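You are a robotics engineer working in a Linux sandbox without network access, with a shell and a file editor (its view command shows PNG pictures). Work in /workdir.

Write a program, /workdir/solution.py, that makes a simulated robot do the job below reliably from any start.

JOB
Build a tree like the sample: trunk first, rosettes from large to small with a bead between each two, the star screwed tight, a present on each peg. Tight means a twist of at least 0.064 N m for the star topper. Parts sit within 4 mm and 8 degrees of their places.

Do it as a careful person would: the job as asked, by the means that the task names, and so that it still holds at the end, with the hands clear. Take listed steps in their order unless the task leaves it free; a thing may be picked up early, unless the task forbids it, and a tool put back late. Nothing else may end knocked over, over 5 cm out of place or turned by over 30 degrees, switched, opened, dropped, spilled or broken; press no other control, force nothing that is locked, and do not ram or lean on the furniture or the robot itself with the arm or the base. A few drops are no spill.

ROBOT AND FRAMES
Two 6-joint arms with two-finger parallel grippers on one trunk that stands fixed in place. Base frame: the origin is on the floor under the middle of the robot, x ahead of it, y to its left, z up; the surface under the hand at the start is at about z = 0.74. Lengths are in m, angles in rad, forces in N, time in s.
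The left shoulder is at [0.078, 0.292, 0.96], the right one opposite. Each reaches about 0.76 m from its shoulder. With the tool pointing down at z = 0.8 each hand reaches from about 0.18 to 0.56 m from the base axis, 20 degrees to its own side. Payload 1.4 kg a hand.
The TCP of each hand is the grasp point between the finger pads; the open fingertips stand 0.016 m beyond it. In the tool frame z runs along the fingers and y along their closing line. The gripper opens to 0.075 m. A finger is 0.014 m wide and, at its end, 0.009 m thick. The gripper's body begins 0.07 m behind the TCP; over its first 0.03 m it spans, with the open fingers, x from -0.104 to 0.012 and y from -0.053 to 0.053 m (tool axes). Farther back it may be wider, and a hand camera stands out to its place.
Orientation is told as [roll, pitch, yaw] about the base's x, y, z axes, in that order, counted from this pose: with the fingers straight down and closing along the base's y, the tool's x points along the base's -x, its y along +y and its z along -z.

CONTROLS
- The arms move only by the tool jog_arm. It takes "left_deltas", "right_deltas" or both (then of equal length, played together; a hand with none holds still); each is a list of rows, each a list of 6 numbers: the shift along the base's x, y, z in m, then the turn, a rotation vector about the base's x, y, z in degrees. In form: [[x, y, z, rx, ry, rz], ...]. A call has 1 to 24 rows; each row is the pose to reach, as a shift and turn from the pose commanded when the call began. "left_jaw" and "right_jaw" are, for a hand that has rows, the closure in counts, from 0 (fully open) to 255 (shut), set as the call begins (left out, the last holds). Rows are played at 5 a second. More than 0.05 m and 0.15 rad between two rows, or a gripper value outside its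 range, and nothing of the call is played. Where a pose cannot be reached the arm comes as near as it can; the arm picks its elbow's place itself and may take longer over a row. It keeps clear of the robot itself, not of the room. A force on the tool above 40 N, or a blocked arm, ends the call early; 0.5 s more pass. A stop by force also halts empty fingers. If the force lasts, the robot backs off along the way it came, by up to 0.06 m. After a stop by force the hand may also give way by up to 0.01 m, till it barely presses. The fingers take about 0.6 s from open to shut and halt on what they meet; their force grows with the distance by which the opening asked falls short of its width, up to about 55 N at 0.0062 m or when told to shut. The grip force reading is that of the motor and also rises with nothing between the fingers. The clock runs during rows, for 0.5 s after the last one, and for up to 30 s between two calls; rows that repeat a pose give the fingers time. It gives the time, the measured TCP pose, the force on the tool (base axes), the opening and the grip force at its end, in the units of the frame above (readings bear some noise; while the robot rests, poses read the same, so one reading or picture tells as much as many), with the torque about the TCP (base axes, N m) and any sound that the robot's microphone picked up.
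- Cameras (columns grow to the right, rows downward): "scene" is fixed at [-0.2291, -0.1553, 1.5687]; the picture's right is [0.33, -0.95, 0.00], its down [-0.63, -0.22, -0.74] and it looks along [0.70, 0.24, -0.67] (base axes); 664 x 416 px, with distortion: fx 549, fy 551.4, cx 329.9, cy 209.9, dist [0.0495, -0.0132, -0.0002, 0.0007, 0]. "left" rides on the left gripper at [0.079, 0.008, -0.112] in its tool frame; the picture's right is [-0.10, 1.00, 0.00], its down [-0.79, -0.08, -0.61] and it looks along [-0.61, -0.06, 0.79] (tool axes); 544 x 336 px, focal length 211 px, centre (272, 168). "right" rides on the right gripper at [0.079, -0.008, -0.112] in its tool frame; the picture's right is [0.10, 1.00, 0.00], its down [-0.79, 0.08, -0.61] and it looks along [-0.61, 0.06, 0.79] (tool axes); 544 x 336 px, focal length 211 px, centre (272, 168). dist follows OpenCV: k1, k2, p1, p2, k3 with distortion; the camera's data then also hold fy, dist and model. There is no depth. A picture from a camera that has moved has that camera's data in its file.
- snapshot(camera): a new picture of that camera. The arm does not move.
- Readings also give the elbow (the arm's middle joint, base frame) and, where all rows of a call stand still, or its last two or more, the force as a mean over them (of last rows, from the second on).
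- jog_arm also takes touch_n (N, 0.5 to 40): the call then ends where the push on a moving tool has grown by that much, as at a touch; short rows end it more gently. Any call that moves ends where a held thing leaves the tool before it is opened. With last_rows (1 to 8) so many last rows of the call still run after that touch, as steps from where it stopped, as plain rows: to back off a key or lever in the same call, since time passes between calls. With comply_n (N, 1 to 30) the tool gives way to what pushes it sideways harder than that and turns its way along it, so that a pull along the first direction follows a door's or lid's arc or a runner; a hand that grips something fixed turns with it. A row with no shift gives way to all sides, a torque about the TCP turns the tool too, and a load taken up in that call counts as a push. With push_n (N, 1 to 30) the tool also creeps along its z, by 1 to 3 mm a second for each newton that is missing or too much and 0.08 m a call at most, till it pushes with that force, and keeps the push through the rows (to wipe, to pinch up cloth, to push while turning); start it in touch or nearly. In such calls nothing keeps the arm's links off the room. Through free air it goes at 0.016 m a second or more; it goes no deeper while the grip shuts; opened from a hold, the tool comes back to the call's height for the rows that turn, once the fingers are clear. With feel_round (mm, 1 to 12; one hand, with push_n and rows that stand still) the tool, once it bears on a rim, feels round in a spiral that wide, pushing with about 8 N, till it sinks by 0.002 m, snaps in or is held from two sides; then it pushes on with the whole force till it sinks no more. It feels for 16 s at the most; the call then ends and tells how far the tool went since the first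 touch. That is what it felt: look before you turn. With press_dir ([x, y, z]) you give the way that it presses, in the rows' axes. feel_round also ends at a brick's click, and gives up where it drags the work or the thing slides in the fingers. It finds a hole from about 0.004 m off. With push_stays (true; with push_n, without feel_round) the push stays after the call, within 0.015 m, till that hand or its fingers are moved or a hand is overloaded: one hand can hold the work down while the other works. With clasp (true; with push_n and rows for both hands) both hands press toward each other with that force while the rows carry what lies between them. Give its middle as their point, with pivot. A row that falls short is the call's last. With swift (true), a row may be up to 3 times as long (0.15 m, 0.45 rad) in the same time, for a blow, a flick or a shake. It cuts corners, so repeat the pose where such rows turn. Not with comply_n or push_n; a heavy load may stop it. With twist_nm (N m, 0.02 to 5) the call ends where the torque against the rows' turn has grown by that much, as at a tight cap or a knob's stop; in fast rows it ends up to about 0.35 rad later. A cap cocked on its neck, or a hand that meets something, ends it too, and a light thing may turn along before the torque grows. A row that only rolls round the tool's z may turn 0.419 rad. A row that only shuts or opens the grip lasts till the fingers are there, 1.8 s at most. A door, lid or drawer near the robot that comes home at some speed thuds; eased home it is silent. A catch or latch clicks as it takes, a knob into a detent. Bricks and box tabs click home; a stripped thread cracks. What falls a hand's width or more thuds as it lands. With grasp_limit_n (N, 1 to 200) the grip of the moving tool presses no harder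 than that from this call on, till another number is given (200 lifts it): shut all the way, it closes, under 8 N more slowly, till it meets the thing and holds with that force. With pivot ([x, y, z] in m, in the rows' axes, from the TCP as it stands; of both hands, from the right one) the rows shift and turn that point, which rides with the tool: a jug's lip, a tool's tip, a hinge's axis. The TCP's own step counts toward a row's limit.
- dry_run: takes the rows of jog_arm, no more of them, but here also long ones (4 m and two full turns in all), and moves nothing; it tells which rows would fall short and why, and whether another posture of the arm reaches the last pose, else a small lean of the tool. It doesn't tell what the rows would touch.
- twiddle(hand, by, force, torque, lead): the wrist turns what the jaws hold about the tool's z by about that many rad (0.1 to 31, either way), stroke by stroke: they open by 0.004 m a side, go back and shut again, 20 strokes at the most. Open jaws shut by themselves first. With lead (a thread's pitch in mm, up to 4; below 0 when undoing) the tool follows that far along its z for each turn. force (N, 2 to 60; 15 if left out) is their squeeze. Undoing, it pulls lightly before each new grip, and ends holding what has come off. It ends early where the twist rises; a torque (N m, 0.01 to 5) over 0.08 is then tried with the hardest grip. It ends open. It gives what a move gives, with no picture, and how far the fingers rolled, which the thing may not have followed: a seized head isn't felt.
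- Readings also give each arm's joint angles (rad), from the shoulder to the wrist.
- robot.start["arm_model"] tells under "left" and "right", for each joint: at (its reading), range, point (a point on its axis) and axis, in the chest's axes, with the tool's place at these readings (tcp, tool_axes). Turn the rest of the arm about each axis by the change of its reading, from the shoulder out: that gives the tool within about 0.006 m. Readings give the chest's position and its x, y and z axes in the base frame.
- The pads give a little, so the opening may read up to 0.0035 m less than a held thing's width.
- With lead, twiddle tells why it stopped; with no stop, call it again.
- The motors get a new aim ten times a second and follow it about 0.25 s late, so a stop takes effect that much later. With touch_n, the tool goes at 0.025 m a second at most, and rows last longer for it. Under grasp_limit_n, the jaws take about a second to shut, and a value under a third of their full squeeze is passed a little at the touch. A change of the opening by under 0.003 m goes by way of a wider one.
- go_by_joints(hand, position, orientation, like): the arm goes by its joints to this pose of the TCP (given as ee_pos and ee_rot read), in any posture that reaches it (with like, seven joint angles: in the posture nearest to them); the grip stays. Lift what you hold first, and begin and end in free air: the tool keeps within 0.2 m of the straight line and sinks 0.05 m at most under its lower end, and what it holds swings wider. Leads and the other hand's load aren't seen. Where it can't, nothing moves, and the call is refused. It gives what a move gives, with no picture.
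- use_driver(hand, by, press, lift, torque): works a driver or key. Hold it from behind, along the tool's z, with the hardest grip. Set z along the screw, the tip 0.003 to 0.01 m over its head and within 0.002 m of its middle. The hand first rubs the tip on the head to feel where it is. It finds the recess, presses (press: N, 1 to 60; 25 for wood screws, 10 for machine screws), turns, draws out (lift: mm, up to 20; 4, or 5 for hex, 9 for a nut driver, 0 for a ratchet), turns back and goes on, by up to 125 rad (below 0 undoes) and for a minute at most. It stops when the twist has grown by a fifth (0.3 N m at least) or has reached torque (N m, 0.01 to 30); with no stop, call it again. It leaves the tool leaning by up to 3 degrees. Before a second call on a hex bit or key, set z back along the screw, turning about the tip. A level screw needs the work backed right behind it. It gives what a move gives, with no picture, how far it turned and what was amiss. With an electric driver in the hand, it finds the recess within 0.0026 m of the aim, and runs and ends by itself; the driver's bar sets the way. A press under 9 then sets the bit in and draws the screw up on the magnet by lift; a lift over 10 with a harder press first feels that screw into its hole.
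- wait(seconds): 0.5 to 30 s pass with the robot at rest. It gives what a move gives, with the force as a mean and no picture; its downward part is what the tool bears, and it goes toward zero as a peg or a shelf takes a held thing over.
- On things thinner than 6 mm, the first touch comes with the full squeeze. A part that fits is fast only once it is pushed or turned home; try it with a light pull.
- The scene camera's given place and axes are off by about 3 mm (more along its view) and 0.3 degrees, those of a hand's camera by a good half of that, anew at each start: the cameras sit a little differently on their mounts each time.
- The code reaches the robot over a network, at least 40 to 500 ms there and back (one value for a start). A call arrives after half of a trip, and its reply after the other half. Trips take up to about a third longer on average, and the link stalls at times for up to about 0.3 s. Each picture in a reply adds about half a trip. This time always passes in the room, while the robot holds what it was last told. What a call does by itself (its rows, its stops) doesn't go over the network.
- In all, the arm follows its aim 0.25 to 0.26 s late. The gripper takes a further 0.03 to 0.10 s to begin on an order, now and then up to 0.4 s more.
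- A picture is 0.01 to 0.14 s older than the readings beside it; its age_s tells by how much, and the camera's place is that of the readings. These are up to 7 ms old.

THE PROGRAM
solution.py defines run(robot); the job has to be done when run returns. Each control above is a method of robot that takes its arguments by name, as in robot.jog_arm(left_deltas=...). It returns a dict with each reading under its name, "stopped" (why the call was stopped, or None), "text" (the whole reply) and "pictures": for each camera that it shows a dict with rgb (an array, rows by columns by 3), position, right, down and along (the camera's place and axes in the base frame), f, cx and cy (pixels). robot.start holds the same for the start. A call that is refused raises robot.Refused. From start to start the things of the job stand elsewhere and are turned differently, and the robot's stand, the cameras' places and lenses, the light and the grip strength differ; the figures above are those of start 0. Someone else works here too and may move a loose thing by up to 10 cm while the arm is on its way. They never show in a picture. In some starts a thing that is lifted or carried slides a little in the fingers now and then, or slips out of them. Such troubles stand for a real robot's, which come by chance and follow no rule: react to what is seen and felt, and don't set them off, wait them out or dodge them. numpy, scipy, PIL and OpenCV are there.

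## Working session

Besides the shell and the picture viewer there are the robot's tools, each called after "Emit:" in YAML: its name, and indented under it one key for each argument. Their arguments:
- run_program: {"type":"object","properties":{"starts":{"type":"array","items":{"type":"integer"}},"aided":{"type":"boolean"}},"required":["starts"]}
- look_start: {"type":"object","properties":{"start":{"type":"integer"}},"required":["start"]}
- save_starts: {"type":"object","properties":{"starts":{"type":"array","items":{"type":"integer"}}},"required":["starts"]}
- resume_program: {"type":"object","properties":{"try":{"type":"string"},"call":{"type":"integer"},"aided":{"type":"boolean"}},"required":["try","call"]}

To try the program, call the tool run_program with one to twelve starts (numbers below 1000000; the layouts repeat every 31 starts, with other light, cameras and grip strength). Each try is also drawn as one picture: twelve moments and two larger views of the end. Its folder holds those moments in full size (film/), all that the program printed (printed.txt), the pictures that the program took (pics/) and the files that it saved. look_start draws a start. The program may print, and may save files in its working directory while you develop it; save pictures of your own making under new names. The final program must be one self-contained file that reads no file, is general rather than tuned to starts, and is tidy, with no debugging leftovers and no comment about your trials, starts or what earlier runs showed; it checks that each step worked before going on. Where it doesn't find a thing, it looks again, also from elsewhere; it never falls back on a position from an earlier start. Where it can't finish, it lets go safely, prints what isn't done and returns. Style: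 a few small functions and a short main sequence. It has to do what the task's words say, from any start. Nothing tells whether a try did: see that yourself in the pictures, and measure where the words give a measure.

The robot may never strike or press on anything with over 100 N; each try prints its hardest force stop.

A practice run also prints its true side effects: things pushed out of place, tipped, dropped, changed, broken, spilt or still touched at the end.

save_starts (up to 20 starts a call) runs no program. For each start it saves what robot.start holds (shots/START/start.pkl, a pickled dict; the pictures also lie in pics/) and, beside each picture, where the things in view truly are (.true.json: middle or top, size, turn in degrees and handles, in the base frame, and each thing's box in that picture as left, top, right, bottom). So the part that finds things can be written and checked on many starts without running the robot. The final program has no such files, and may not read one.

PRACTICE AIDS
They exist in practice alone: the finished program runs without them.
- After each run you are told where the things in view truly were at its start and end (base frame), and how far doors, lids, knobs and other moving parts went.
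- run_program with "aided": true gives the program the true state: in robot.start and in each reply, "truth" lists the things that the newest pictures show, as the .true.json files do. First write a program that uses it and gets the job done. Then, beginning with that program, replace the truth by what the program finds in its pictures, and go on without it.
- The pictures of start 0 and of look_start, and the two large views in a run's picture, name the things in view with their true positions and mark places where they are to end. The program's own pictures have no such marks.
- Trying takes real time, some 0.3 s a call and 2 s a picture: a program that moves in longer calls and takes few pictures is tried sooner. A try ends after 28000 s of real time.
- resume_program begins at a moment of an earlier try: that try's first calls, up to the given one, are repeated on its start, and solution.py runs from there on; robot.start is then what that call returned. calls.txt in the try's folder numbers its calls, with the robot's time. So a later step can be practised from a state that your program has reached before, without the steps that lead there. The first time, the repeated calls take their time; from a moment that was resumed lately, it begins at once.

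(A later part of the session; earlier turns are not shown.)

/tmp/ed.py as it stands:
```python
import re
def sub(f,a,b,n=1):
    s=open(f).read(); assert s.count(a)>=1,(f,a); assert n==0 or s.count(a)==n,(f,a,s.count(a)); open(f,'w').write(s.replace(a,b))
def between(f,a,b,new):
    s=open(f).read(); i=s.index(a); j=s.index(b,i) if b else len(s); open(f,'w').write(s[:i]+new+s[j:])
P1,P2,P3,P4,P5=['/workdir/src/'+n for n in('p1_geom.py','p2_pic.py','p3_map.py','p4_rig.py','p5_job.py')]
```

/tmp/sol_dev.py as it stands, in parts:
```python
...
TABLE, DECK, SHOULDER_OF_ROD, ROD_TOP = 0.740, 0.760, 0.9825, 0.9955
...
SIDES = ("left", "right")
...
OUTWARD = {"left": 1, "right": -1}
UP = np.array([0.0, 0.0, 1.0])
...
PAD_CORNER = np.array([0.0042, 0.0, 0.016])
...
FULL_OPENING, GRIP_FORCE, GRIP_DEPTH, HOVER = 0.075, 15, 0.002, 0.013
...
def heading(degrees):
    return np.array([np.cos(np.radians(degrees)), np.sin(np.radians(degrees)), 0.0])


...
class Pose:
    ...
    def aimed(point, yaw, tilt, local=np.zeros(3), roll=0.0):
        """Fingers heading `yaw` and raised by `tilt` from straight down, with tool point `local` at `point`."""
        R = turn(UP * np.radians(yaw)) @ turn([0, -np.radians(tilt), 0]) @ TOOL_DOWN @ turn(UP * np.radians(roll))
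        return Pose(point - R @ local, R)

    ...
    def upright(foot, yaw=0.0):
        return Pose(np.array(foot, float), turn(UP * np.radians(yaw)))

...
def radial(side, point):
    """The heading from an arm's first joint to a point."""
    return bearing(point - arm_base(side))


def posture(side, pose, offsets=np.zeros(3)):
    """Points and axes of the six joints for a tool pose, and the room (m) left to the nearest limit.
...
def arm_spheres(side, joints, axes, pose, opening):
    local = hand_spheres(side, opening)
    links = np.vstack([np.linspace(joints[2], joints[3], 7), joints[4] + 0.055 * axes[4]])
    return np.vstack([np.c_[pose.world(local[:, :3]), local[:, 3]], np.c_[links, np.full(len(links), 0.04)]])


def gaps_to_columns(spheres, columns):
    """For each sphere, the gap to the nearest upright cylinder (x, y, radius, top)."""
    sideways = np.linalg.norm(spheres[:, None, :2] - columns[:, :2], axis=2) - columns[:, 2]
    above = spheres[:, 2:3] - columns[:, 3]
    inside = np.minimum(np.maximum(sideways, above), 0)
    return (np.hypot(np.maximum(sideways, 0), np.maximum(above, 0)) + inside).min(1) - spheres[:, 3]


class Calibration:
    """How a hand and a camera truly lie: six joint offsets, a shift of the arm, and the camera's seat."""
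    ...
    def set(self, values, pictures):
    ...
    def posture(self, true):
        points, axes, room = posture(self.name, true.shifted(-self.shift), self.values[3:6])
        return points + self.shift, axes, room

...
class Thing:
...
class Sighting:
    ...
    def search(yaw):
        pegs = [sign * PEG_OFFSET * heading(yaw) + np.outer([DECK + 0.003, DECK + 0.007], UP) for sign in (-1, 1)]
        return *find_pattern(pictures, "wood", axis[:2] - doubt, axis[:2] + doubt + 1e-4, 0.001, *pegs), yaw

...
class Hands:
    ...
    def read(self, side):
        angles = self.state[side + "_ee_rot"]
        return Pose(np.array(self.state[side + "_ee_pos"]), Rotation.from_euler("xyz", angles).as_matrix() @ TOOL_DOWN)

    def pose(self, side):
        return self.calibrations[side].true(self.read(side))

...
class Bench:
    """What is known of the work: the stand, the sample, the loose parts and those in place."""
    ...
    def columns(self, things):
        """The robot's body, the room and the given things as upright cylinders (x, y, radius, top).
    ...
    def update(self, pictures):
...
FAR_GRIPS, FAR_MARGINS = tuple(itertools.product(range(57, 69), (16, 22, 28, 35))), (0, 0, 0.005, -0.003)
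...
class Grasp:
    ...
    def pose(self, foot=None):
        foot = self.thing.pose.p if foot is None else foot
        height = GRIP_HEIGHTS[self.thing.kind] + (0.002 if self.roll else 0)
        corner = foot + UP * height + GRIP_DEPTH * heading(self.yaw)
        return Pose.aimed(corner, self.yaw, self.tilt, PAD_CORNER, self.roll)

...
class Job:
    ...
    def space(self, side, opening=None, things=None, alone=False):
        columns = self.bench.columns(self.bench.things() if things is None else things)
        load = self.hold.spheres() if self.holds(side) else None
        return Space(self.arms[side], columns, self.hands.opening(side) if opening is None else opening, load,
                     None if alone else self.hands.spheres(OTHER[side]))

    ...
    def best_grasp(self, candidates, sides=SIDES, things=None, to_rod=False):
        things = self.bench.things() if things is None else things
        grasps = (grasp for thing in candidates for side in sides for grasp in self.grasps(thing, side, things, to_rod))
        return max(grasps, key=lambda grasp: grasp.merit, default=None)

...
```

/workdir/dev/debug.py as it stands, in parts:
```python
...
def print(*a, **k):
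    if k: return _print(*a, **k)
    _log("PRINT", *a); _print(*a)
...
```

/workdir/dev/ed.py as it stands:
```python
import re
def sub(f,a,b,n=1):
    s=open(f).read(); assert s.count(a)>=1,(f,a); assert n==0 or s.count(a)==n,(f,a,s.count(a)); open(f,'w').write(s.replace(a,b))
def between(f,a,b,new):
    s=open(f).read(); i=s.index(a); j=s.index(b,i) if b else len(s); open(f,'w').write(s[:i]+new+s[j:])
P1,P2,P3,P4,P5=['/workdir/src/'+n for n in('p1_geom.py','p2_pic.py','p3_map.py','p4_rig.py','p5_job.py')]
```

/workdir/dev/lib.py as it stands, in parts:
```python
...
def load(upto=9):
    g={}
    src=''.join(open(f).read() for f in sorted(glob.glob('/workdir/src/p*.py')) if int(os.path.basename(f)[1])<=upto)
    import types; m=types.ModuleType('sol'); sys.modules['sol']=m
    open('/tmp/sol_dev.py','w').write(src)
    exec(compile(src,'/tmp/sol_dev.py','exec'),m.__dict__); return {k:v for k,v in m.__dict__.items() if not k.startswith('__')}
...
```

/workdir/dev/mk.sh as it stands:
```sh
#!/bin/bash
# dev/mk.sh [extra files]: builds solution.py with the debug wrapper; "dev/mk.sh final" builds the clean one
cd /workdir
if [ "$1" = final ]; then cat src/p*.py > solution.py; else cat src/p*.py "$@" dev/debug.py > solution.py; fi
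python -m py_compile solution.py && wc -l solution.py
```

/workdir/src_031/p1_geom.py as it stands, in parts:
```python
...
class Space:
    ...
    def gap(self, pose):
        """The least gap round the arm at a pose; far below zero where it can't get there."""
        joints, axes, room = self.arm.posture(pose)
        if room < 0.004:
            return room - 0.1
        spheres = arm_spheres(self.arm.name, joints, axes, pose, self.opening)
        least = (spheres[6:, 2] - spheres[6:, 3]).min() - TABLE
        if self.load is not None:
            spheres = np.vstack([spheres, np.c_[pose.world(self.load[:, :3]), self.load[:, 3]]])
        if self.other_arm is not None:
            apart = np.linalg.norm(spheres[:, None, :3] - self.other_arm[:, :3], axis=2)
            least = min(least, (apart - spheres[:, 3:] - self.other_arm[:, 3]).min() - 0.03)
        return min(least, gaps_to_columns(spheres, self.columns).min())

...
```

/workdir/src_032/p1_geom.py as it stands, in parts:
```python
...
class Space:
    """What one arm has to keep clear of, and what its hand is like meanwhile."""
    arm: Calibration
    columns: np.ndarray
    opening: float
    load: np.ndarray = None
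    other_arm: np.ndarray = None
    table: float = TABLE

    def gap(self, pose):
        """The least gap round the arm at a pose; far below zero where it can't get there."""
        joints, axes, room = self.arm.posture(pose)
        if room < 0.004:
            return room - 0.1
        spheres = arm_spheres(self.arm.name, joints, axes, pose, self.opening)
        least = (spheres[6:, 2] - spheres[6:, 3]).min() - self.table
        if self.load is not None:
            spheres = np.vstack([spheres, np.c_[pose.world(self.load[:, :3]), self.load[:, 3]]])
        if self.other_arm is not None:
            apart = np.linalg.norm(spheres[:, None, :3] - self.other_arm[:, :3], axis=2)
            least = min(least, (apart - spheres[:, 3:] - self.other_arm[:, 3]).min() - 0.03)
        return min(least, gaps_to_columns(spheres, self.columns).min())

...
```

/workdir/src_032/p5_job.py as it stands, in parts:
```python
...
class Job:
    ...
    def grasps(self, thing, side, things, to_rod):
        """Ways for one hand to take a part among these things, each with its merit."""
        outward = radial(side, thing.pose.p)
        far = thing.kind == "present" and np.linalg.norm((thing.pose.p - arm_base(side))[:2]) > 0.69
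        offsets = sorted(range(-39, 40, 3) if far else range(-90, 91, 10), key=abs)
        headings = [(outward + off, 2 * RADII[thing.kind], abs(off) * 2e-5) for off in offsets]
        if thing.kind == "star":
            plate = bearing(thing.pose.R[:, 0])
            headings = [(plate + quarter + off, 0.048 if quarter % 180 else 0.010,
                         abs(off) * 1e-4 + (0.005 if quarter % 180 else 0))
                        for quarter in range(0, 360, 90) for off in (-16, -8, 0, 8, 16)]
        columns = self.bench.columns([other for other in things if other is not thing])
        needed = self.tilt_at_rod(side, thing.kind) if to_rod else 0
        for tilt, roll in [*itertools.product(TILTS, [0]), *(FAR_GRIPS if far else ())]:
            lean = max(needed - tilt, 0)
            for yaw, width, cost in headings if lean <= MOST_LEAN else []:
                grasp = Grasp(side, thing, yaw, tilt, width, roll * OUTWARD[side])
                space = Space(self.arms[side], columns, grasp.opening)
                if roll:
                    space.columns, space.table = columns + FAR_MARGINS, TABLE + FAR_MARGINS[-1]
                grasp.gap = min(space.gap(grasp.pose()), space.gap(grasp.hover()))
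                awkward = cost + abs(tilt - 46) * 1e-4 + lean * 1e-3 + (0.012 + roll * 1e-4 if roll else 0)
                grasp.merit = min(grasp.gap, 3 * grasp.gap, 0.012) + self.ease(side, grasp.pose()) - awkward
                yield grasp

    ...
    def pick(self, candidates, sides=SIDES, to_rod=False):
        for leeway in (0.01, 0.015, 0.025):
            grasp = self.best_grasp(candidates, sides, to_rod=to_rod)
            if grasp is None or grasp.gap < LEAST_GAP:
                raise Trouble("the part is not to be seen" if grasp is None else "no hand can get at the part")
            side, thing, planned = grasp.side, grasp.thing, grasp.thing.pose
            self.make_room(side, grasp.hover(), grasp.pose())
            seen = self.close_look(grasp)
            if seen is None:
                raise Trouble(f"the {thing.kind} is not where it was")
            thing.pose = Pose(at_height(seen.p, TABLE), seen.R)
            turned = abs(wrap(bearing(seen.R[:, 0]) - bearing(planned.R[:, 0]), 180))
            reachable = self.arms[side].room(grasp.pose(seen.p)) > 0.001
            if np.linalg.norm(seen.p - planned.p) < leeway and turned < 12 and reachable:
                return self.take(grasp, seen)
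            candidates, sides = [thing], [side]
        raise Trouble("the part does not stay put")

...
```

```bash
cd /workdir && cat > dev/y1.py <<'E'
"far present: margins against grip height"
import sys,re,glob; sys.path.insert(0,'/workdir/dev')
from lib import *
G=load(); globals().update(G)
for run in ['028_start5','028_start36','028_start98','028_start129','031_start191','031_start222','032_start222','032_start253']:
    d='/workdir/runs/'+run; L=open(d+'/log.txt').read().split('\n'); cal=pickle.load(open(d+'/debug.pkl','rb'))[2]
    i,m=next((i,m) for i,l in enumerate(L) if (m:=re.search(r'TAKE present r14 (\w+) yaw(\S+) tilt (\d+) roll (-?[1-9]\d*) gap (\S+) room (\S+) (\[.*\])',l)))
    side,seen=m[1],np.array(eval(m[7]))/1e3; seen[2]=TABLE
    sv=[re.search(r'SURVEY \d+ \w+ (\[.*?\]) yaw (\S+) (.*)',x) for x in L[:i] if 'SURVEY' in x][-1]
    B=Bench(); B.stand=Pose.upright(np.array(eval(sv[1]))/1e3,float(sv[2])); B.sample=B.stand.p+[.33,0,0]; B.wall=1
    C=Calibration(side); C.set(cal[side],[]); cols=B.columns([])
    print(run,side,seen,[p for p in eval(sv[3]) if p[0]=='pr'],np.degrees(cal[side][:6]).round(1))
    for h in (.016,.018,.020,.022):
        best=[]
        for tilt in np.arange(55,70,.5):
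          for roll in (0,8,12,16,22,28,35):
            for off in range(-39,40,3):
                yaw=radial(side,seen)+off
                P=Pose.aimed(seen+UP*h+GRIP_DEPTH*heading(yaw),yaw,tilt,PAD_CORNER,roll*OUTWARD[side])
                j,a,room=C.posture(P)
                if room<0: continue
                S=arm_spheres(side,j,a,P,.046); deck=gaps_to_columns(S,cols).min(); tb=(S[6:,2]-S[6:,3]).min()-TABLE
                best.append((min(room-.002,tb+.002,deck-.003),tilt,roll,off,room*1e3,tb*1e3,deck*1e3))
        print('   h',h,*['%.1f: tilt %.1f roll %d off %d room %.1f table %.1f deck %.1f |'%(b[0]*1e3,*b[1:]) for b in [max(best),max([b for b in best if b[2]<=16],default=(0,)*7)]])
E
OMP_NUM_THREADS=1 python dev/y1.py; cat dev/v.py; grep -n "present" src/p2_pic.py
```

```text
028_start5 right [ 0.7216 -0.0023  0.74  ] [('pr', 14, 719, -6), ('pr', 14, 712, 54)] [-0.4  0.4  0.2 -0.5  2.5 -1.1]
   h 0.016 0.7: tilt 61.0 roll 22 off 12 room 3.7 table 1.4 deck 3.7 | -1.1: tilt 61.5 roll 16 off 15 room 1.8 table -3.1 deck 6.6 |
   h 0.018 2.3: tilt 61.5 roll 22 off 12 room 5.1 table 2.0 deck 5.3 | -0.0: tilt 61.5 roll 16 off 15 room 2.0 table -1.1 deck 6.7 |
   h 0.02 3.5: tilt 62.0 roll 22 off 12 room 6.5 table 2.7 deck 6.5 | 1.4: tilt 62.0 roll 16 off 15 room 3.4 table -0.4 deck 6.7 |
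   h 0.022 4.7: tilt 62.5 roll 22 off 15 room 6.7 table 3.4 deck 8.0 | 2.3: tilt 62.5 roll 16 off 15 room 4.7 table 0.3 deck 6.7 |
028_start36 right [ 0.7262 -0.0002  0.74  ] [('pr', 14, 725, -5), ('pr', 14, 584, -182)] [-0.   0.1  0.1 -0.3  2.3 -0.9]
   h 0.016 0.0: tilt 61.5 roll 22 off 12 room 2.0 table 0.0 deck 3.3 | -2.4: tilt 62.0 roll 16 off 15 room 0.2 table -4.4 deck 4.0 |
   h 0.018 1.4: tilt 62.5 roll 22 off 15 room 3.6 table -0.6 deck 4.6 | -1.6: tilt 62.0 roll 16 off 15 room 0.4 table -2.4 deck 4.0 |
   h 0.02 2.0: tilt 63.0 roll 22 off 15 room 4.9 table 0.0 deck 6.2 | -0.2: tilt 62.5 roll 16 off 15 room 1.8 table -1.7 deck 4.0 |
   h 0.022 3.1: tilt 63.0 roll 22 off 15 room 5.1 table 2.0 deck 7.3 | 0.9: tilt 63.0 roll 16 off 15 room 3.2 table -1.1 deck 3.9 |
028_start98 right [0.7281 0.0003 0.74  ] [('pr', 14, 724, -8), ('pr', 14, 716, 53)] [-0.1  0.1 -0.2 -0.   2.2 -0.7]
   h 0.016 -0.6: tilt 62.5 roll 22 off 15 room 1.8 table -2.6 deck 2.9 | -5.1: tilt 63.0 roll 16 off 15 room 1.0 table -7.1 deck 2.2 |
   h 0.018 0.0: tilt 63.0 roll 22 off 15 room 3.1 table -2.0 deck 4.5 | -3.1: tilt 63.0 roll 16 off 15 room 1.2 table -5.1 deck 2.2 |
   h 0.02 1.3: tilt 63.0 roll 22 off 15 room 3.3 table 0.0 deck 6.4 | -1.1: tilt 63.0 roll 16 off 15 room 1.4 table -3.1 deck 2.2 |
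   h 0.022 2.7: tilt 63.5 roll 22 off 15 room 4.7 table 0.7 deck 8.0 | -0.8: tilt 63.0 roll 16 off 15 room 1.5 table -1.1 deck 2.2 |
028_start129 right [0.7291 0.0012 0.74  ] [('pr', 14, 722, -5), ('pr', 14, 715, 54)] [-0.2  0.3  0.1 -0.3  2.2 -0.8]
   h 0.016 0.7: tilt 62.0 roll 22 off 12 room 3.3 table -1.3 deck 4.0 | -2.4: tilt 62.0 roll 16 off 15 room 0.2 table -4.4 deck 4.2 |
   h 0.018 1.4: tilt 62.5 roll 22 off 15 room 3.6 table -0.6 deck 5.6 | -1.6: tilt 62.0 roll 16 off 15 room 0.4 table -2.4 deck 4.2 |
   h 0.02 2.0: tilt 63.0 roll 22 off 15 room 4.9 table 0.0 deck 7.1 | -0.2: tilt 62.5 roll 16 off 15 room 1.8 table -1.7 deck 4.2 |
   h 0.022 3.5: tilt 62.0 roll 28 off 12 room 5.6 table 8.5 deck 6.5 | 0.9: tilt 63.0 roll 16 off 15 room 3.1 table -1.1 deck 4.2 |
031_start191 right [0.7266 0.0018 0.74  ] [('pr', 14, 724, -4), ('pr', 14, 716, 56)] [ 0.1  0.4  0.1 -0.5  2.2 -0.6]
   h 0.016 -0.0: tilt 62.0 roll 22 off 12 room 2.0 table -1.3 deck 3.1 | -3.7: tilt 62.5 roll 16 off 15 room 0.2 table -5.7 deck 4.0 |
   h 0.018 0.8: tilt 62.5 roll 22 off 12 room 3.4 table -0.6 deck 3.8 | -1.7: tilt 62.5 roll 16 off 15 room 0.4 table -3.7 deck 4.0 |
   h 0.02 1.7: tilt 63.0 roll 22 off 15 room 3.7 table 0.0 deck 6.3 | -1.1: tilt 63.0 roll 16 off 15 room 1.7 table -3.1 deck 4.0 |
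   h 0.022 2.7: tilt 63.5 roll 22 off 15 room 5.0 table 0.7 deck 7.5 | -0.1: tilt 63.0 roll 16 off 15 room 1.9 table -1.1 deck 4.0 |
031_start222 right [0.7266 0.0026 0.74  ] [('pr', 14, 721, -5), ('pr', 14, 714, 55)] [-0.1  0.2  0.1 -0.3  2.3 -0.7]
   h 0.016 -0.2: tilt 62.0 roll 22 off 12 room 2.9 table -1.3 deck 2.8 | -3.7: tilt 62.5 roll 16 off 15 room 1.0 table -5.7 deck 3.0 |
   h 0.018 1.1: tilt 62.5 roll 22 off 15 room 3.1 table -0.6 deck 5.2 | -1.7: tilt 62.5 roll 16 off 15 room 1.2 table -3.7 deck 3.0 |
   h 0.02 2.0: tilt 63.0 roll 22 off 15 room 4.5 table 0.0 deck 6.7 | -0.7: tilt 62.5 roll 16 off 15 room 1.3 table -1.7 deck 3.0 |
   h 0.022 3.1: tilt 62.0 roll 28 off 12 room 5.2 table 8.5 deck 6.1 | -0.0: tilt 63.0 roll 16 off 15 room 2.7 table -1.1 deck 3.0 |
032_start222 right [0.727  0.0019 0.74  ] [('pr', 14, 721, -6), ('pr', 14, 713, 53)] [ 0.1  0.1  0.  -0.2  2.2 -0.6]
   h 0.016 -0.4: tilt 62.0 roll 22 off 12 room 2.4 table -1.3 deck 2.6 | -3.7: tilt 62.5 roll 16 off 15 room 0.5 table -5.7 deck 2.8 |
   h 0.018 0.7: tilt 62.5 roll 22 off 15 room 2.7 table -0.6 deck 5.3 | -1.7: tilt 62.5 roll 16 off 15 room 0.7 table -3.7 deck 2.8 |
   h 0.02 2.0: tilt 63.0 roll 22 off 15 room 4.0 table 0.0 deck 6.8 | -1.1: tilt 63.0 roll 16 off 15 room 2.0 table -3.1 deck 2.8 |
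   h 0.022 2.9: tilt 62.5 roll 28 off 12 room 5.9 table 7.2 deck 5.9 | -0.2: tilt 63.0 roll 16 off 15 room 2.2 table -1.1 deck 2.8 |
032_start253 right [0.7271 0.0032 0.74  ] [('pr', 14, 724, -5), ('pr', 14, 781, 37)] [-0.   0.2  0.1 -0.4  2.3 -0.7]
   h 0.016 -0.6: tilt 62.5 roll 22 off 15 room 2.0 table -2.6 deck 2.7 | -3.7: tilt 62.5 roll 16 off 15 room 0.1 table -5.7 deck 2.3 |
   h 0.018 0.2: tilt 62.5 roll 22 off 15 room 2.2 table -0.6 deck 4.7 | -1.8: tilt 62.5 roll 16 off 15 room 0.2 table -3.7 deck 2.3 |
   h 0.02 1.5: tilt 63.0 roll 22 off 15 room 3.5 table 0.0 deck 6.3 | -1.1: tilt 63.0 roll 16 off 15 room 1.6 table -3.1 deck 2.3 |
   h 0.022 2.7: tilt 63.5 roll 22 off 15 room 4.9 table 0.7 deck 7.2 | -0.7: tilt 63.0 roll 16 off 15 room 1.7 table -1.1 deck 2.3 |
import sys; sys.path.insert(0,'/workdir/dev')
from an import *
ims=[]
for a in sys.argv[1:]:
    run,ns=a.split(':'); P,F,cal=load_run(run)
    for n in map(int,ns.split(',')):
        p=pic(P,n); fs=[f for f in F if f['n']==n][-2:]
        ims.append(crop(p,[(Shape(*f['shape']),Pose(*f['fit'])) for f in fs],3,42,run[9:]+f"#{n} "+' '.join('%.2f'%f['support'] for f in fs)))
tile(ims,min(5,len(ims)))
101:    "present": Shape(("red", "brown", "gold"), [lathe((.014, 0), (.014, .024))]),
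```

```bash
cd /workdir && cat > /tmp/e1.py <<'E'
exec(open('/tmp/ed.py').read())
sub(P1,"    table: float = TABLE\n","    least_room: float = 0.004\n")
sub(P1,"        if room < 0.004:\n","        if room < self.least_room:\n")
sub(P1,".min() - self.table",".min() - TABLE")
sub(P5,"""                    space.columns, space.table = columns + FAR_MARGINS, TABLE + FAR_MARGINS[-1]
""","""                    space.columns, space.least_room = columns + FAR_MARGINS, 0.0015
""")
sub(P5,"room(grasp.pose(seen.p)) > 0.001\n","room(grasp.pose(seen.p)) > 0.0005\n")
E
python /tmp/e1.py && cat > dev/y2.py <<'E'
"far present: what the planner picks"
import sys,re,glob,types; sys.path.insert(0,'/workdir/dev')
from lib import *
G=load(); globals().update(G)
for run in ['028_start5','028_start36','028_start98','028_start129','031_start191','031_start222','032_start222','032_start253']:
    d='/workdir/runs/'+run; L=open(d+'/log.txt').read().split('\n'); cal=pickle.load(open(d+'/debug.pkl','rb'))[2]
    i,m=next((i,m) for i,l in enumerate(L) if (m:=re.search(r'TAKE present r14 (\w+) yaw(\S+) tilt (\d+) roll (-?[1-9]\d*) gap (\S+) room (\S+) (\[.*\])',l)))
    side,seen=m[1],np.array(eval(m[7]))/1e3; seen[2]=TABLE
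    sv=[re.search(r'SURVEY \d+ \w+ (\[.*?\]) yaw (\S+) (.*)',x) for x in L[:i] if 'SURVEY' in x][-1]
    J=Job.__new__(Job); J.troubled=[]; J.hold=None
    B=J.bench=Bench(); B.stand=Pose.upright(np.array(eval(sv[1]))/1e3,float(sv[2])); B.sample=B.stand.p+[.33,0,0]; B.wall=1
    J.arms={s:Calibration(s) for s in SIDES}
    for s in SIDES: J.arms[s].set(cal[s],[])
    surveyed=min((np.array([p[2],p[3],740])/1e3 for p in eval(sv[3]) if p[0]=='pr'),key=lambda p:np.linalg.norm(p-seen))
    out=[]
    for p in (surveyed,seen,seen+[.001,.001,0],seen+[.002,.002,0]):
        t=Thing('present',Pose.upright(p),.014); B.loose=[t]
        g=J.best_grasp([t],SIDES if p is surveyed else [side]); out.append('%s t%d r%d off%+.0f gap %.1f room %.1f/%.1f'%(g.side[0],g.tilt,g.roll,g.yaw-radial(g.side,p),g.gap*1e3,J.arms[g.side].room(g.pose())*1e3,J.arms[g.side].room(g.pose(seen))*1e3))
    print(run,' | '.join(out))
E
OMP_NUM_THREADS=1 python dev/y2.py
```

```text
028_start5 r t61 r-22 off+18 gap 0.3 room 4.9/1.1 | r t61 r-22 off+12 gap -0.0 room 3.7/3.7 | r t61 r-22 off+12 gap 0.8 room 2.4/3.7 | r t62 r-22 off+12 gap -1.3 room 3.5/6.1
028_start36 r t61 r-22 off+15 gap -0.4 room 2.8/-0.1 | r t62 r-22 off+12 gap -1.3 room 3.2/3.2 | r t62 r-22 off+12 gap -2.0 room 1.9/3.2 | r t63 r-22 off+12 gap -4.0 room 3.0/5.6
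028_start98 r t61 r-22 off+18 gap 0.3 room 3.7/-3.2 | r t62 r-22 off+12 gap -2.9 room 1.7/1.7 | r t63 r-22 off+12 gap -4.0 room 2.7/4.0 | r t63 r-28 off+12 gap -5.0 room 3.2/5.8
028_start129 r t61 r-22 off+21 gap 1.4 room 5.0/-3.8 | r t62 r-22 off+12 gap -1.3 room 3.3/3.3 | r t62 r-22 off+12 gap -1.7 room 2.0/3.3 | r t62 r-28 off+12 gap -1.4 room 2.5/5.1
031_start191 r t61 r-22 off+18 gap 0.8 room 1.7/-2.9 | r t62 r-22 off+12 gap -1.3 room 2.0/2.0 | r t63 r-22 off+12 gap -4.0 room 3.0/4.4 | r t63 r-22 off+12 gap -4.0 room 1.7/4.3
031_start222 r t61 r-22 off+18 gap 0.1 room 6.0/-2.1 | r t62 r-22 off+15 gap -1.3 room 1.8/1.8 | r t62 r-22 off+12 gap -2.9 room 1.5/2.8 | r t62 r-28 off+12 gap -2.7 room 2.0/4.6
032_start222 r t61 r-22 off+18 gap 0.0 room 6.0/-2.5 | r t62 r-22 off+12 gap -2.4 room 2.4/2.4 | r t62 r-28 off+12 gap -3.1 room 2.8/4.1 | r t63 r-28 off+12 gap -3.4 room 3.8/6.5
032_start253 r t61 r-22 off+18 gap 0.5 room 3.0/-2.9 | r t62 r-22 off+12 gap -2.9 room 1.9/1.9 | r t63 r-22 off+12 gap -4.0 room 3.0/4.3 | r t63 r-22 off+12 gap -4.3 room 1.6/4.3
```

```bash
cd /workdir && dev/mk.sh && rm -rf src_033 && cp -r src src_033
```

```text
1728 solution.py
```

Emit:
run_program:
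  starts: [222,284,315,346,377,408]
  aided: true

```text
start 222: the program ran to its end; ended at 1375 s after 758 calls; force stops 0; side effects: none; picture: runs/033_start222/film.png
truly, at the start (base frame, m): tree stand middle [0.612, 0.012, 0.868], turned -86.0 degrees; tree trunk middle [0.499, -0.105, 0.754], turned -95.0 degrees; paper rosette middle [0.706, 0.245, 0.749], turned -105.0 degrees; spacer bead middle [0.482, 0.154, 0.748], turned 16.0 degrees; paper rosette middle [0.723, -0.218, 0.749], turned -67.0 degrees; spacer bead middle [0.486, 0.084, 0.748], turned -90.0 degrees; paper rosette middle [0.521, 0.372, 0.749], turned -147.0 degrees; spacer bead middle [0.505, -0.04, 0.748], turned -180.0 degrees; paper rosette middle [0.561, -0.317, 0.749], turned -113.0 degrees; spacer bead middle [0.466, 0.036, 0.748], turned -102.0 degrees; paper rosette middle [0.5, 0.245, 0.749], turned -89.0 degrees; spacer bead middle [0.432, -0.052, 0.748], turned -86.0 degrees; paper rosette middle [0.474, -0.186, 0.749], turned -112.0 degrees; round present middle [0.722, 0.055, 0.755], turned -88.0 degrees; round present middle [0.729, -0.005, 0.755], turned -100.0 degrees; star topper middle [0.447, -0.359, 0.774], turned 51.0 degrees
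truly, at the end (base frame, m): tree stand middle [0.611, 0.017, 0.868], turned -91.0 degrees; tree trunk middle [0.611, 0.017, 0.774], turned -88.0 degrees; paper rosette middle [0.611, 0.017, 0.797], turned -122.0 degrees; paper rosette middle [0.611, 0.017, 0.832], turned -45.0 degrees; spacer bead middle [0.611, 0.017, 0.919], turned -86.0 degrees; paper rosette middle [0.612, 0.017, 0.867], turned 172.0 degrees; paper rosette middle [0.611, 0.017, 0.902], turned -66.0 degrees; spacer bead middle [0.611, 0.017, 0.954], turned -100.0 degrees; paper rosette middle [0.611, 0.017, 0.936], turned -113.0 degrees; paper rosette middle [0.611, 0.017, 0.971], turned -96.0 degrees; round present middle [0.611, -0.071, 0.775], turned -37.0 degrees; round present middle [0.613, 0.104, 0.775], turned -160.0 degrees; star topper middle [0.611, 0.017, 1.019], turned 25.0 degrees
Trouble: the bead is not where it was.
The tree is built.

start 284: the program ran to its end; ended at 1357 s after 778 calls; force stops 0; side effects: none; picture: runs/033_start284/film.png
truly, at the start (base frame, m): tree stand middle [0.612, 0.012, 0.868], turned -86.0 degrees; tree trunk middle [0.499, -0.105, 0.754], turned -95.0 degrees; paper rosette middle [0.706, 0.245, 0.749], turned -105.0 degrees; spacer bead middle [0.482, 0.154, 0.748], turned 16.0 degrees; paper rosette middle [0.723, -0.218, 0.749], turned -67.0 degrees; spacer bead middle [0.486, 0.084, 0.748], turned -90.0 degrees; paper rosette middle [0.521, 0.372, 0.749], turned -147.0 degrees; spacer bead middle [0.505, -0.04, 0.748], turned -180.0 degrees; paper rosette middle [0.561, -0.317, 0.749], turned -113.0 degrees; spacer bead middle [0.466, 0.036, 0.748], turned -102.0 degrees; paper rosette middle [0.5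, 0.245, 0.749], turned -89.0 degrees; spacer bead middle [0.432, -0.052, 0.748], turned -86.0 degrees; paper rosette middle [0.474, -0.186, 0.749], turned -112.0 degrees; round present middle [0.722, 0.055, 0.755], turned -88.0 degrees; round present middle [0.729, -0.005, 0.755], turned -100.0 degrees; star topper middle [0.447, -0.359, 0.774], turned 51.0 degrees
truly, at the end (base frame, m): tree stand middle [0.606, 0.013, 0.868], turned -91.0 degrees; tree trunk middle [0.606, 0.013, 0.774], turned -94.0 degrees; paper rosette middle [0.606, 0.013, 0.797], turned -143.0 degrees; spacer bead middle [0.606, 0.012, 0.815], turned -9.0 degrees; paper rosette middle [0.606, 0.013, 0.832], turned -43.0 degrees; spacer bead middle [0.606, 0.013, 0.919], turned -75.0 degrees; paper rosette middle [0.606, 0.013, 0.867], turned 172.0 degrees; spacer bead middle [0.607, 0.013, 0.884], turned 172.0 degrees; paper rosette middle [0.607, 0.012, 0.902], turned -66.0 degrees; spacer bead middle [0.607, 0.013, 0.954], turned -99.0 degrees; paper rosette middle [0.606, 0.013, 0.936], turned -113.0 degrees; spacer bead middle [0.606, 0.013, 0.849], turned -66.0 degrees; paper rosette middle [0.606, 0.013, 0.971], turned -98.0 degrees; round present middle [0.604, -0.075, 0.775], turned -30.0 degrees; round present middle [0.608, 0.101, 0.775], turned -146.0 degrees; star topper middle [0.606, 0.013, 1.019], turned 29.0 degrees
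The tree is built.

start 315: the program ran to its end; ended at 1379 s after 691 calls; force stops 0; side effects: none; picture: runs/033_start315/film.png
truly, at the start (base frame, m): tree stand middle [0.612, 0.012, 0.868], turned -86.0 degrees; tree trunk middle [0.499, -0.105, 0.754], turned -95.0 degrees; paper rosette middle [0.706, 0.245, 0.749], turned -105.0 degrees; spacer bead middle [0.482, 0.154, 0.748], turned 16.0 degrees; paper rosette middle [0.723, -0.218, 0.749], turned -67.0 degrees; spacer bead middle [0.486, 0.084, 0.748], turned -90.0 degrees; paper rosette middle [0.521, 0.372, 0.749], turned -147.0 degrees; spacer bead middle [0.505, -0.04, 0.748], turned -180.0 degrees; paper rosette middle [0.561, -0.317, 0.749], turned -113.0 degrees; spacer bead middle [0.466, 0.036, 0.748], turned -102.0 degrees; paper rosette middle [0.5, 0.245, 0.749], turned -89.0 degrees; spacer bead middle [0.432, -0.052, 0.748], turned -86.0 degrees; paper rosette middle [0.474, -0.186, 0.749], turned -112.0 degrees; round present middle [0.722, 0.055, 0.755], turned -88.0 degrees; round present middle [0.729, -0.005, 0.755], turned -100.0 degrees; star topper middle [0.447, -0.359, 0.774], turned 51.0 degrees
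truly, at the end (base frame, m): tree stand middle [0.61, 0.011, 0.868], turned -95.0 degrees; tree trunk middle [0.609, 0.012, 0.774], turned -94.0 degrees; paper rosette middle [0.61, 0.011, 0.797], turned -153.0 degrees; paper rosette middle [0.609, 0.011, 0.832], turned -47.0 degrees; spacer bead middle [0.61, 0.011, 0.919], turned -92.0 degrees; paper rosette middle [0.61, 0.011, 0.867], turned 166.0 degrees; spacer bead middle [0.609, 0.011, 0.815], turned 166.0 degrees; paper rosette middle [0.61, 0.011, 0.902], turned -59.0 degrees; spacer bead middle [0.61, 0.011, 0.954], turned -103.0 degrees; paper rosette middle [0.61, 0.011, 0.936], turned -118.0 degrees; paper rosette middle [0.61, 0.011, 0.971], turned -103.0 degrees; round present middle [0.602, -0.076, 0.775], turned -34.0 degrees; round present middle [0.617, 0.099, 0.775], turned -157.0 degrees; star topper middle [0.61, 0.011, 1.019], turned 23.0 degrees
The tree is built.

start 346: the program ran to its end; ended at 1456 s after 739 calls; force stops 0; side effects: none; picture: runs/033_start346/film.png
truly, at the start (base frame, m): tree stand middle [0.612, 0.012, 0.868], turned -86.0 degrees; tree trunk middle [0.499, -0.105, 0.754], turned -95.0 degrees; paper rosette middle [0.706, 0.245, 0.749], turned -105.0 degrees; spacer bead middle [0.482, 0.154, 0.748], turned 16.0 degrees; paper rosette middle [0.723, -0.218, 0.749], turned -67.0 degrees; spacer bead middle [0.486, 0.084, 0.748], turned -90.0 degrees; paper rosette middle [0.521, 0.372, 0.749], turned -147.0 degrees; spacer bead middle [0.505, -0.04, 0.748], turned -180.0 degrees; paper rosette middle [0.561, -0.317, 0.749], turned -113.0 degrees; spacer bead middle [0.466, 0.036, 0.748], turned -102.0 degrees; paper rosette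 middle [0.5, 0.245, 0.749], turned -89.0 degrees; spacer bead middle [0.432, -0.052, 0.748], turned -86.0 degrees; paper rosette middle [0.474, -0.186, 0.749], turned -112.0 degrees; round present middle [0.722, 0.055, 0.755], turned -88.0 degrees; round present middle [0.729, -0.005, 0.755], turned -100.0 degrees; star topper middle [0.447, -0.359, 0.774], turned 51.0 degrees
truly, at the end (base frame, m): tree stand middle [0.599, 0.007, 0.868], turned -101.0 degrees; tree trunk middle [0.599, 0.007, 0.774], turned -112.0 degrees; paper rosette middle [0.599, 0.006, 0.797], turned -153.0 degrees; spacer bead middle [0.6, 0.007, 0.815], turned -20.0 degrees; paper rosette middle [0.599, 0.007, 0.832], turned -55.0 degrees; spacer bead middle [0.599, 0.007, 0.919], turned -111.0 degrees; paper rosette middle [0.599, 0.007, 0.867], turned 161.0 degrees; paper rosette middle [0.599, 0.006, 0.902], turned -65.0 degrees; spacer bead middle [0.599, 0.007, 0.954], turned -112.0 degrees; paper rosette middle [0.599, 0.007, 0.936], turned -124.0 degrees; paper rosette middle [0.599, 0.007, 0.971], turned -109.0 degrees; round present middle [0.582, -0.079, 0.775], turned -36.0 degrees; round present middle [0.616, 0.093, 0.775], turned -160.0 degrees; star topper middle [0.599, 0.007, 1.019], turned 17.0 degrees
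The tree is built.

start 377: the program ran to its end; ended at 1385 s after 715 calls; force stops 0; side effects: none; picture: runs/033_start377/film.png
truly, at the start (base frame, m): tree stand middle [0.612, 0.012, 0.868], turned -86.0 degrees; tree trunk middle [0.499, -0.105, 0.754], turned -95.0 degrees; paper rosette middle [0.706, 0.245, 0.749], turned -105.0 degrees; spacer bead middle [0.482, 0.154, 0.748], turned 16.0 degrees; paper rosette middle [0.723, -0.218, 0.749], turned -67.0 degrees; spacer bead middle [0.486, 0.084, 0.748], turned -90.0 degrees; paper rosette middle [0.521, 0.372, 0.749], turned -147.0 degrees; spacer bead middle [0.505, -0.04, 0.748], turned -180.0 degrees; paper rosette middle [0.561, -0.317, 0.749], turned -113.0 degrees; spacer bead middle [0.466, 0.036, 0.748], turned -102.0 degrees; paper rosette middle [0.5, 0.245, 0.749], turned -89.0 degrees; spacer bead middle [0.432, -0.052, 0.748], turned -86.0 degrees; paper rosette middle [0.474, -0.186, 0.749], turned -112.0 degrees; round present middle [0.722, 0.055, 0.755], turned -88.0 degrees; round present middle [0.729, -0.005, 0.755], turned -100.0 degrees; star topper middle [0.447, -0.359, 0.774], turned 51.0 degrees
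truly, at the end (base frame, m): tree stand middle [0.622, 0.02, 0.868], turned -98.0 degrees; tree trunk middle [0.623, 0.02, 0.774], turned -106.0 degrees; paper rosette middle [0.623, 0.02, 0.797], turned -142.0 degrees; paper rosette middle [0.623, 0.019, 0.832], turned -52.0 degrees; spacer bead middle [0.622, 0.019, 0.919], turned -97.0 degrees; paper rosette middle [0.623, 0.02, 0.867], turned 162.0 degrees; paper rosette middle [0.623, 0.02, 0.902], turned -63.0 degrees; spacer bead middle [0.623, 0.02, 0.954], turned -107.0 degrees; paper rosette middle [0.622, 0.02, 0.936], turned -121.0 degrees; spacer bead middle [0.623, 0.02, 0.815], turned -79.0 degrees; paper rosette middle [0.623, 0.02, 0.971], turned -107.0 degrees; round present middle [0.61, -0.067, 0.775], turned -37.0 degrees; round present middle [0.635, 0.107, 0.775], turned -154.0 degrees; star topper middle [0.622, 0.02, 1.019], turned 20.0 degrees
The tree is built.

start 408: the program ran to its end; ended at 1364 s after 722 calls; force stops 0; side effects: none; picture: runs/033_start408/film.png
truly, at the start (base frame, m): tree stand middle [0.612, 0.012, 0.868], turned -86.0 degrees; tree trunk middle [0.499, -0.105, 0.754], turned -95.0 degrees; paper rosette middle [0.706, 0.246, 0.749], turned -105.0 degrees; spacer bead middle [0.482, 0.154, 0.748], turned 16.0 degrees; paper rosette middle [0.723, -0.218, 0.749], turned -67.0 degrees; spacer bead middle [0.486, 0.084, 0.748], turned -90.0 degrees; paper rosette middle [0.521, 0.372, 0.749], turned -147.0 degrees; spacer bead middle [0.505, -0.039, 0.748], turned -180.0 degrees; paper rosette middle [0.561, -0.317, 0.749], turned -113.0 degrees; spacer bead middle [0.466, 0.036, 0.748], turned -102.0 degrees; paper rosette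 middle [0.5, 0.245, 0.749], turned -89.0 degrees; spacer bead middle [0.432, -0.052, 0.748], turned -86.0 degrees; paper rosette middle [0.474, -0.186, 0.749], turned -112.0 degrees; round present middle [0.722, 0.055, 0.755], turned -88.0 degrees; round present middle [0.729, -0.005, 0.755], turned -100.0 degrees; star topper middle [0.447, -0.359, 0.774], turned 51.0 degrees
truly, at the end (base frame, m): tree stand middle [0.615, 0.016, 0.868], turned -91.0 degrees; tree trunk middle [0.614, 0.016, 0.774], turned -101.0 degrees; paper rosette middle [0.615, 0.016, 0.797], turned -144.0 degrees; spacer bead middle [0.615, 0.015, 0.815], turned -11.0 degrees; paper rosette middle [0.615, 0.016, 0.832], turned -44.0 degrees; spacer bead middle [0.614, 0.016, 0.919], turned -100.0 degrees; paper rosette middle [0.615, 0.016, 0.867], turned 170.0 degrees; paper rosette middle [0.615, 0.016, 0.902], turned -56.0 degrees; spacer bead middle [0.615, 0.016, 0.954], turned -101.0 degrees; paper rosette middle [0.615, 0.016, 0.936], turned -113.0 degrees; paper rosette middle [0.615, 0.016, 0.971], turned -103.0 degrees; round present middle [0.613, -0.072, 0.775], turned -36.0 degrees; round present middle [0.617, 0.104, 0.775], turned -164.0 degrees; star topper middle [0.615, 0.016, 1.019], turned 28.0 degrees
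The tree is built.
```

View /workdir/runs/033_start346/film.png

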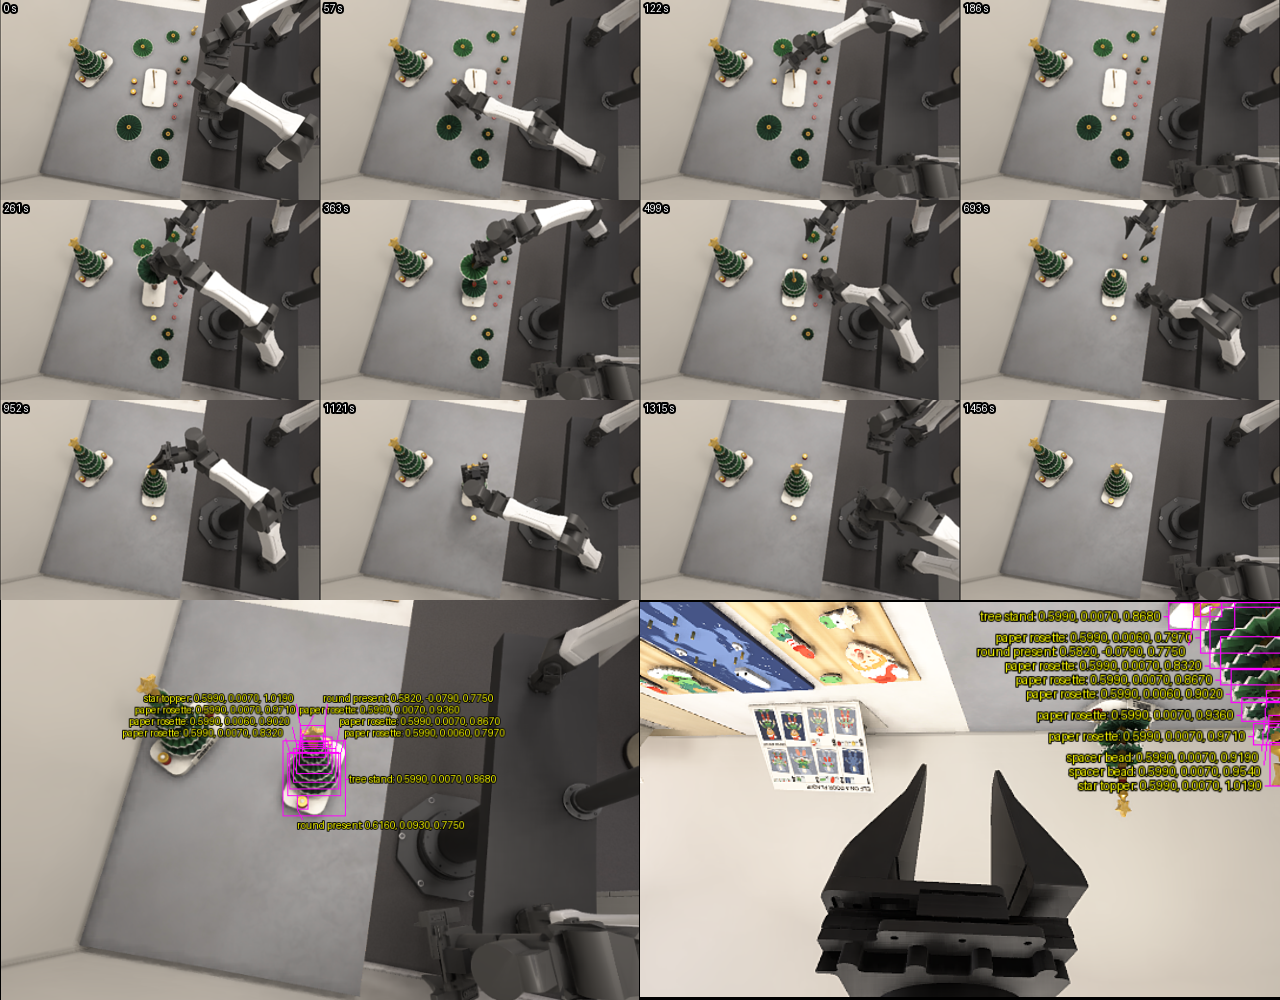

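```bash
cd /workdir; ls runs/033_start346 runs/033_start346/film | head -40; grep -E "stroke|FOUND" runs/033_start346/log.txt | cut -c1-230
```

```text
runs/033_start346:
calls.txt
debug.pkl
film
film.png
log.txt
pics
printed.txt
solution.py

runs/033_start346/film:
00_0s.png
01_57s.png
02_122s.png
03_186s.png
04_261s.png
05_363s.png
06_499s.png
07_693s.png
08_952s.png
09_1121s.png
10_1315s.png
11_1456s.png
 831.8 FOUND STAR left [-1.3, -0.4, -2.8]
 849.4 stroke False plate -72 w 10 Tz 0.08 strain [1.8, 1.0] drift [0.0, 0.0] [('tree', [0.613, 0.012, 0.868], -86.0, 0), ('star', [0.613, 0.012, 1.025], -71.0, 0)]
 865.8 stroke False plate 18 w 48 Tz 0.0 strain [1.3, 0.3] drift [1.3, 0.7] [('tree', [0.613, 0.012, 0.868], -86.0, 0), ('star', [0.613, 0.012, 1.024], -161.0, 0)]
 885.6 stroke False plate -72 w 10 Tz 0.04 strain [-0.0, 1.4] drift [2.2, 0.9] [('tree', [0.613, 0.012, 0.868], -86.0, 0), ('star', [0.613, 0.012, 1.024], 108.0, 0)]
 904.5 stroke False plate 18 w 48 Tz -0.01 strain [-0.4, -0.4] drift [2.2, 1.9] [('tree', [0.613, 0.012, 0.868], -86.0, 0), ('star', [0.613, 0.012, 1.024], 19.0, 0)]
 923.0 stroke False plate -72 w 9 Tz 0.03 strain [-0.3, 0.4] drift [1.9, 1.6] [('tree', [0.612, 0.012, 0.868], -86.0, 0), ('star', [0.612, 0.012, 1.024], -74.0, 0)]
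 939.8 stroke False plate 18 w 48 Tz 0.05 strain [-1.2, -1.4] drift [1.7, 1.9] [('tree', [0.612, 0.012, 0.868], -86.0, 0), ('star', [0.612, 0.012, 1.023], -163.0, 0)]
 958.6 stroke False plate -72 w 10 Tz 0.03 strain [-1.1, 0.0] drift [0.9, 0.9] [('tree', [0.612, 0.012, 0.868], -86.0, 0), ('star', [0.612, 0.012, 1.023], 108.0, 0)]
 974.7 stroke False plate 18 w 48 Tz -0.01 strain [0.6, -1.1] drift [0.1, 1.0] [('tree', [0.612, 0.012, 0.868], -86.0, 0), ('star', [0.612, 0.012, 1.023], 18.0, 0)]
 992.8 stroke False plate -72 w 10 Tz 0.05 strain [0.7, 0.4] drift [0.5, 0.2] [('tree', [0.612, 0.012, 0.868], -86.0, 0), ('star', [0.612, 0.012, 1.023], -72.0, 0)]
1001.2 FOUND STAR left [0.7, -1.5, -4.7]
1015.1 stroke False plate 18 w 48 Tz 0.03 strain [-0.5, 1.3] drift [1.0, 0.4] [('tree', [0.612, 0.012, 0.868], -86.0, 0), ('star', [0.612, 0.012, 1.022], -162.0, 0)]
1034.1 stroke False plate -72 w 10 Tz 0.02 strain [0.7, -0.7] drift [0.7, 1.3] [('tree', [0.613, 0.012, 0.868], -87.0, 0), ('star', [0.613, 0.012, 1.022], 108.0, 0)]
1050.1 stroke False plate 18 w 48 Tz 0.06 strain [0.5, -0.3] drift [1.2, 0.8] [('tree', [0.613, 0.012, 0.868], -87.0, 0), ('star', [0.613, 0.012, 1.022], 18.0, 0)]
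1071.0 stroke False plate -72 w 10 Tz 0.08 strain [-0.8, 0.2] drift [1.5, 0.6] [('tree', [0.613, 0.012, 0.868], -87.0, 0), ('star', [0.613, 0.012, 1.022], -71.0, 0)]
1086.1 stroke False plate 18 w 48 Tz 0.0 strain [-0.4, 0.5] drift [1.0, 0.8] [('tree', [0.613, 0.012, 0.868], -87.0, 0), ('star', [0.613, 0.012, 1.021], -162.0, 0)]
1105.4 stroke False plate -72 w 10 Tz 0.01 strain [-1.2, -1.6] drift [0.6, 1.1] [('tree', [0.613, 0.012, 0.868], -87.0, 0), ('star', [0.613, 0.012, 1.021], 109.0, 0)]
1123.5 stroke False plate 18 w 48 Tz 0.06 strain [0.2, 1.4] drift [-0.2, -0.1] [('tree', [0.612, 0.012, 0.868], -87.0, 0), ('star', [0.612, 0.012, 1.021], 19.0, 0)]
1144.6 stroke False plate -72 w 10 Tz 0.04 strain [-0.9, -0.8] drift [-0.1, 0.9] [('tree', [0.612, 0.012, 0.868], -87.0, 0), ('star', [0.612, 0.012, 1.021], -73.0, 0)]
1159.5 stroke False plate 18 w 48 Tz 0.03 strain [0.9, 1.0] drift [-0.7, 0.4] [('tree', [0.612, 0.012, 0.868], -87.0, 0), ('star', [0.612, 0.012, 1.02], -162.0, 0)]
1168.0 FOUND STAR left [0.6, -1.9, -6.9]
1188.2 stroke False plate -72 w 10 Tz 0.05 strain [0.1, 0.1] drift [-0.1, 1.1] [('tree', [0.612, 0.012, 0.868], -87.0, 0), ('star', [0.612, 0.012, 1.02], 108.0, 0)]
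1204.0 stroke False plate 16 w 48 Tz 0.06 strain [-5.5, -3.0] drift [0.0, 1.2] [('tree', [0.605, 0.009, 0.868], -92.0, 0), ('star', [0.605, 0.009, 1.02], 16.0, 0)]
1212.7 FOUND STAR left [-6.6, -4.8, -7.2]
1234.2 stroke False plate -73 w 9 Tz 0.02 strain [0.4, 0.9] drift [-3.8, -0.9] [('tree', [0.605, 0.009, 0.868], -93.0, 0), ('star', [0.605, 0.009, 1.02], -72.0, 0)]
1249.6 stroke False plate 18 w 48 Tz 0.04 strain [1.2, 1.1] drift [-3.6, -0.3] [('tree', [0.605, 0.009, 0.868], -93.0, 0), ('star', [0.605, 0.009, 1.019], -162.0, 0)]
1269.3 stroke False plate -73 w 10 Tz 0.06 strain [-0.5, 0.7] drift [-2.7, 0.4] [('tree', [0.605, 0.009, 0.868], -93.0, 0), ('star', [0.605, 0.009, 1.019], 108.0, 0)]
1287.1 stroke True plate 18 w 48 Tz 0.06 strain [0.0, 0.0] drift [-3.1, 0.9] [('tree', [0.6, 0.007, 0.868], -96.0, 0), ('star', [0.6, 0.007, 1.019], 19.0, 0)]
1302.5 stroke True plate 17 w 10 Tz -0.16 strain [0.0, 0.0] drift [-3.1, 0.9] [('tree', [0.599, 0.007, 0.868], -101.0, 0), ('star', [0.599, 0.007, 1.019], 17.0, 0)]
```

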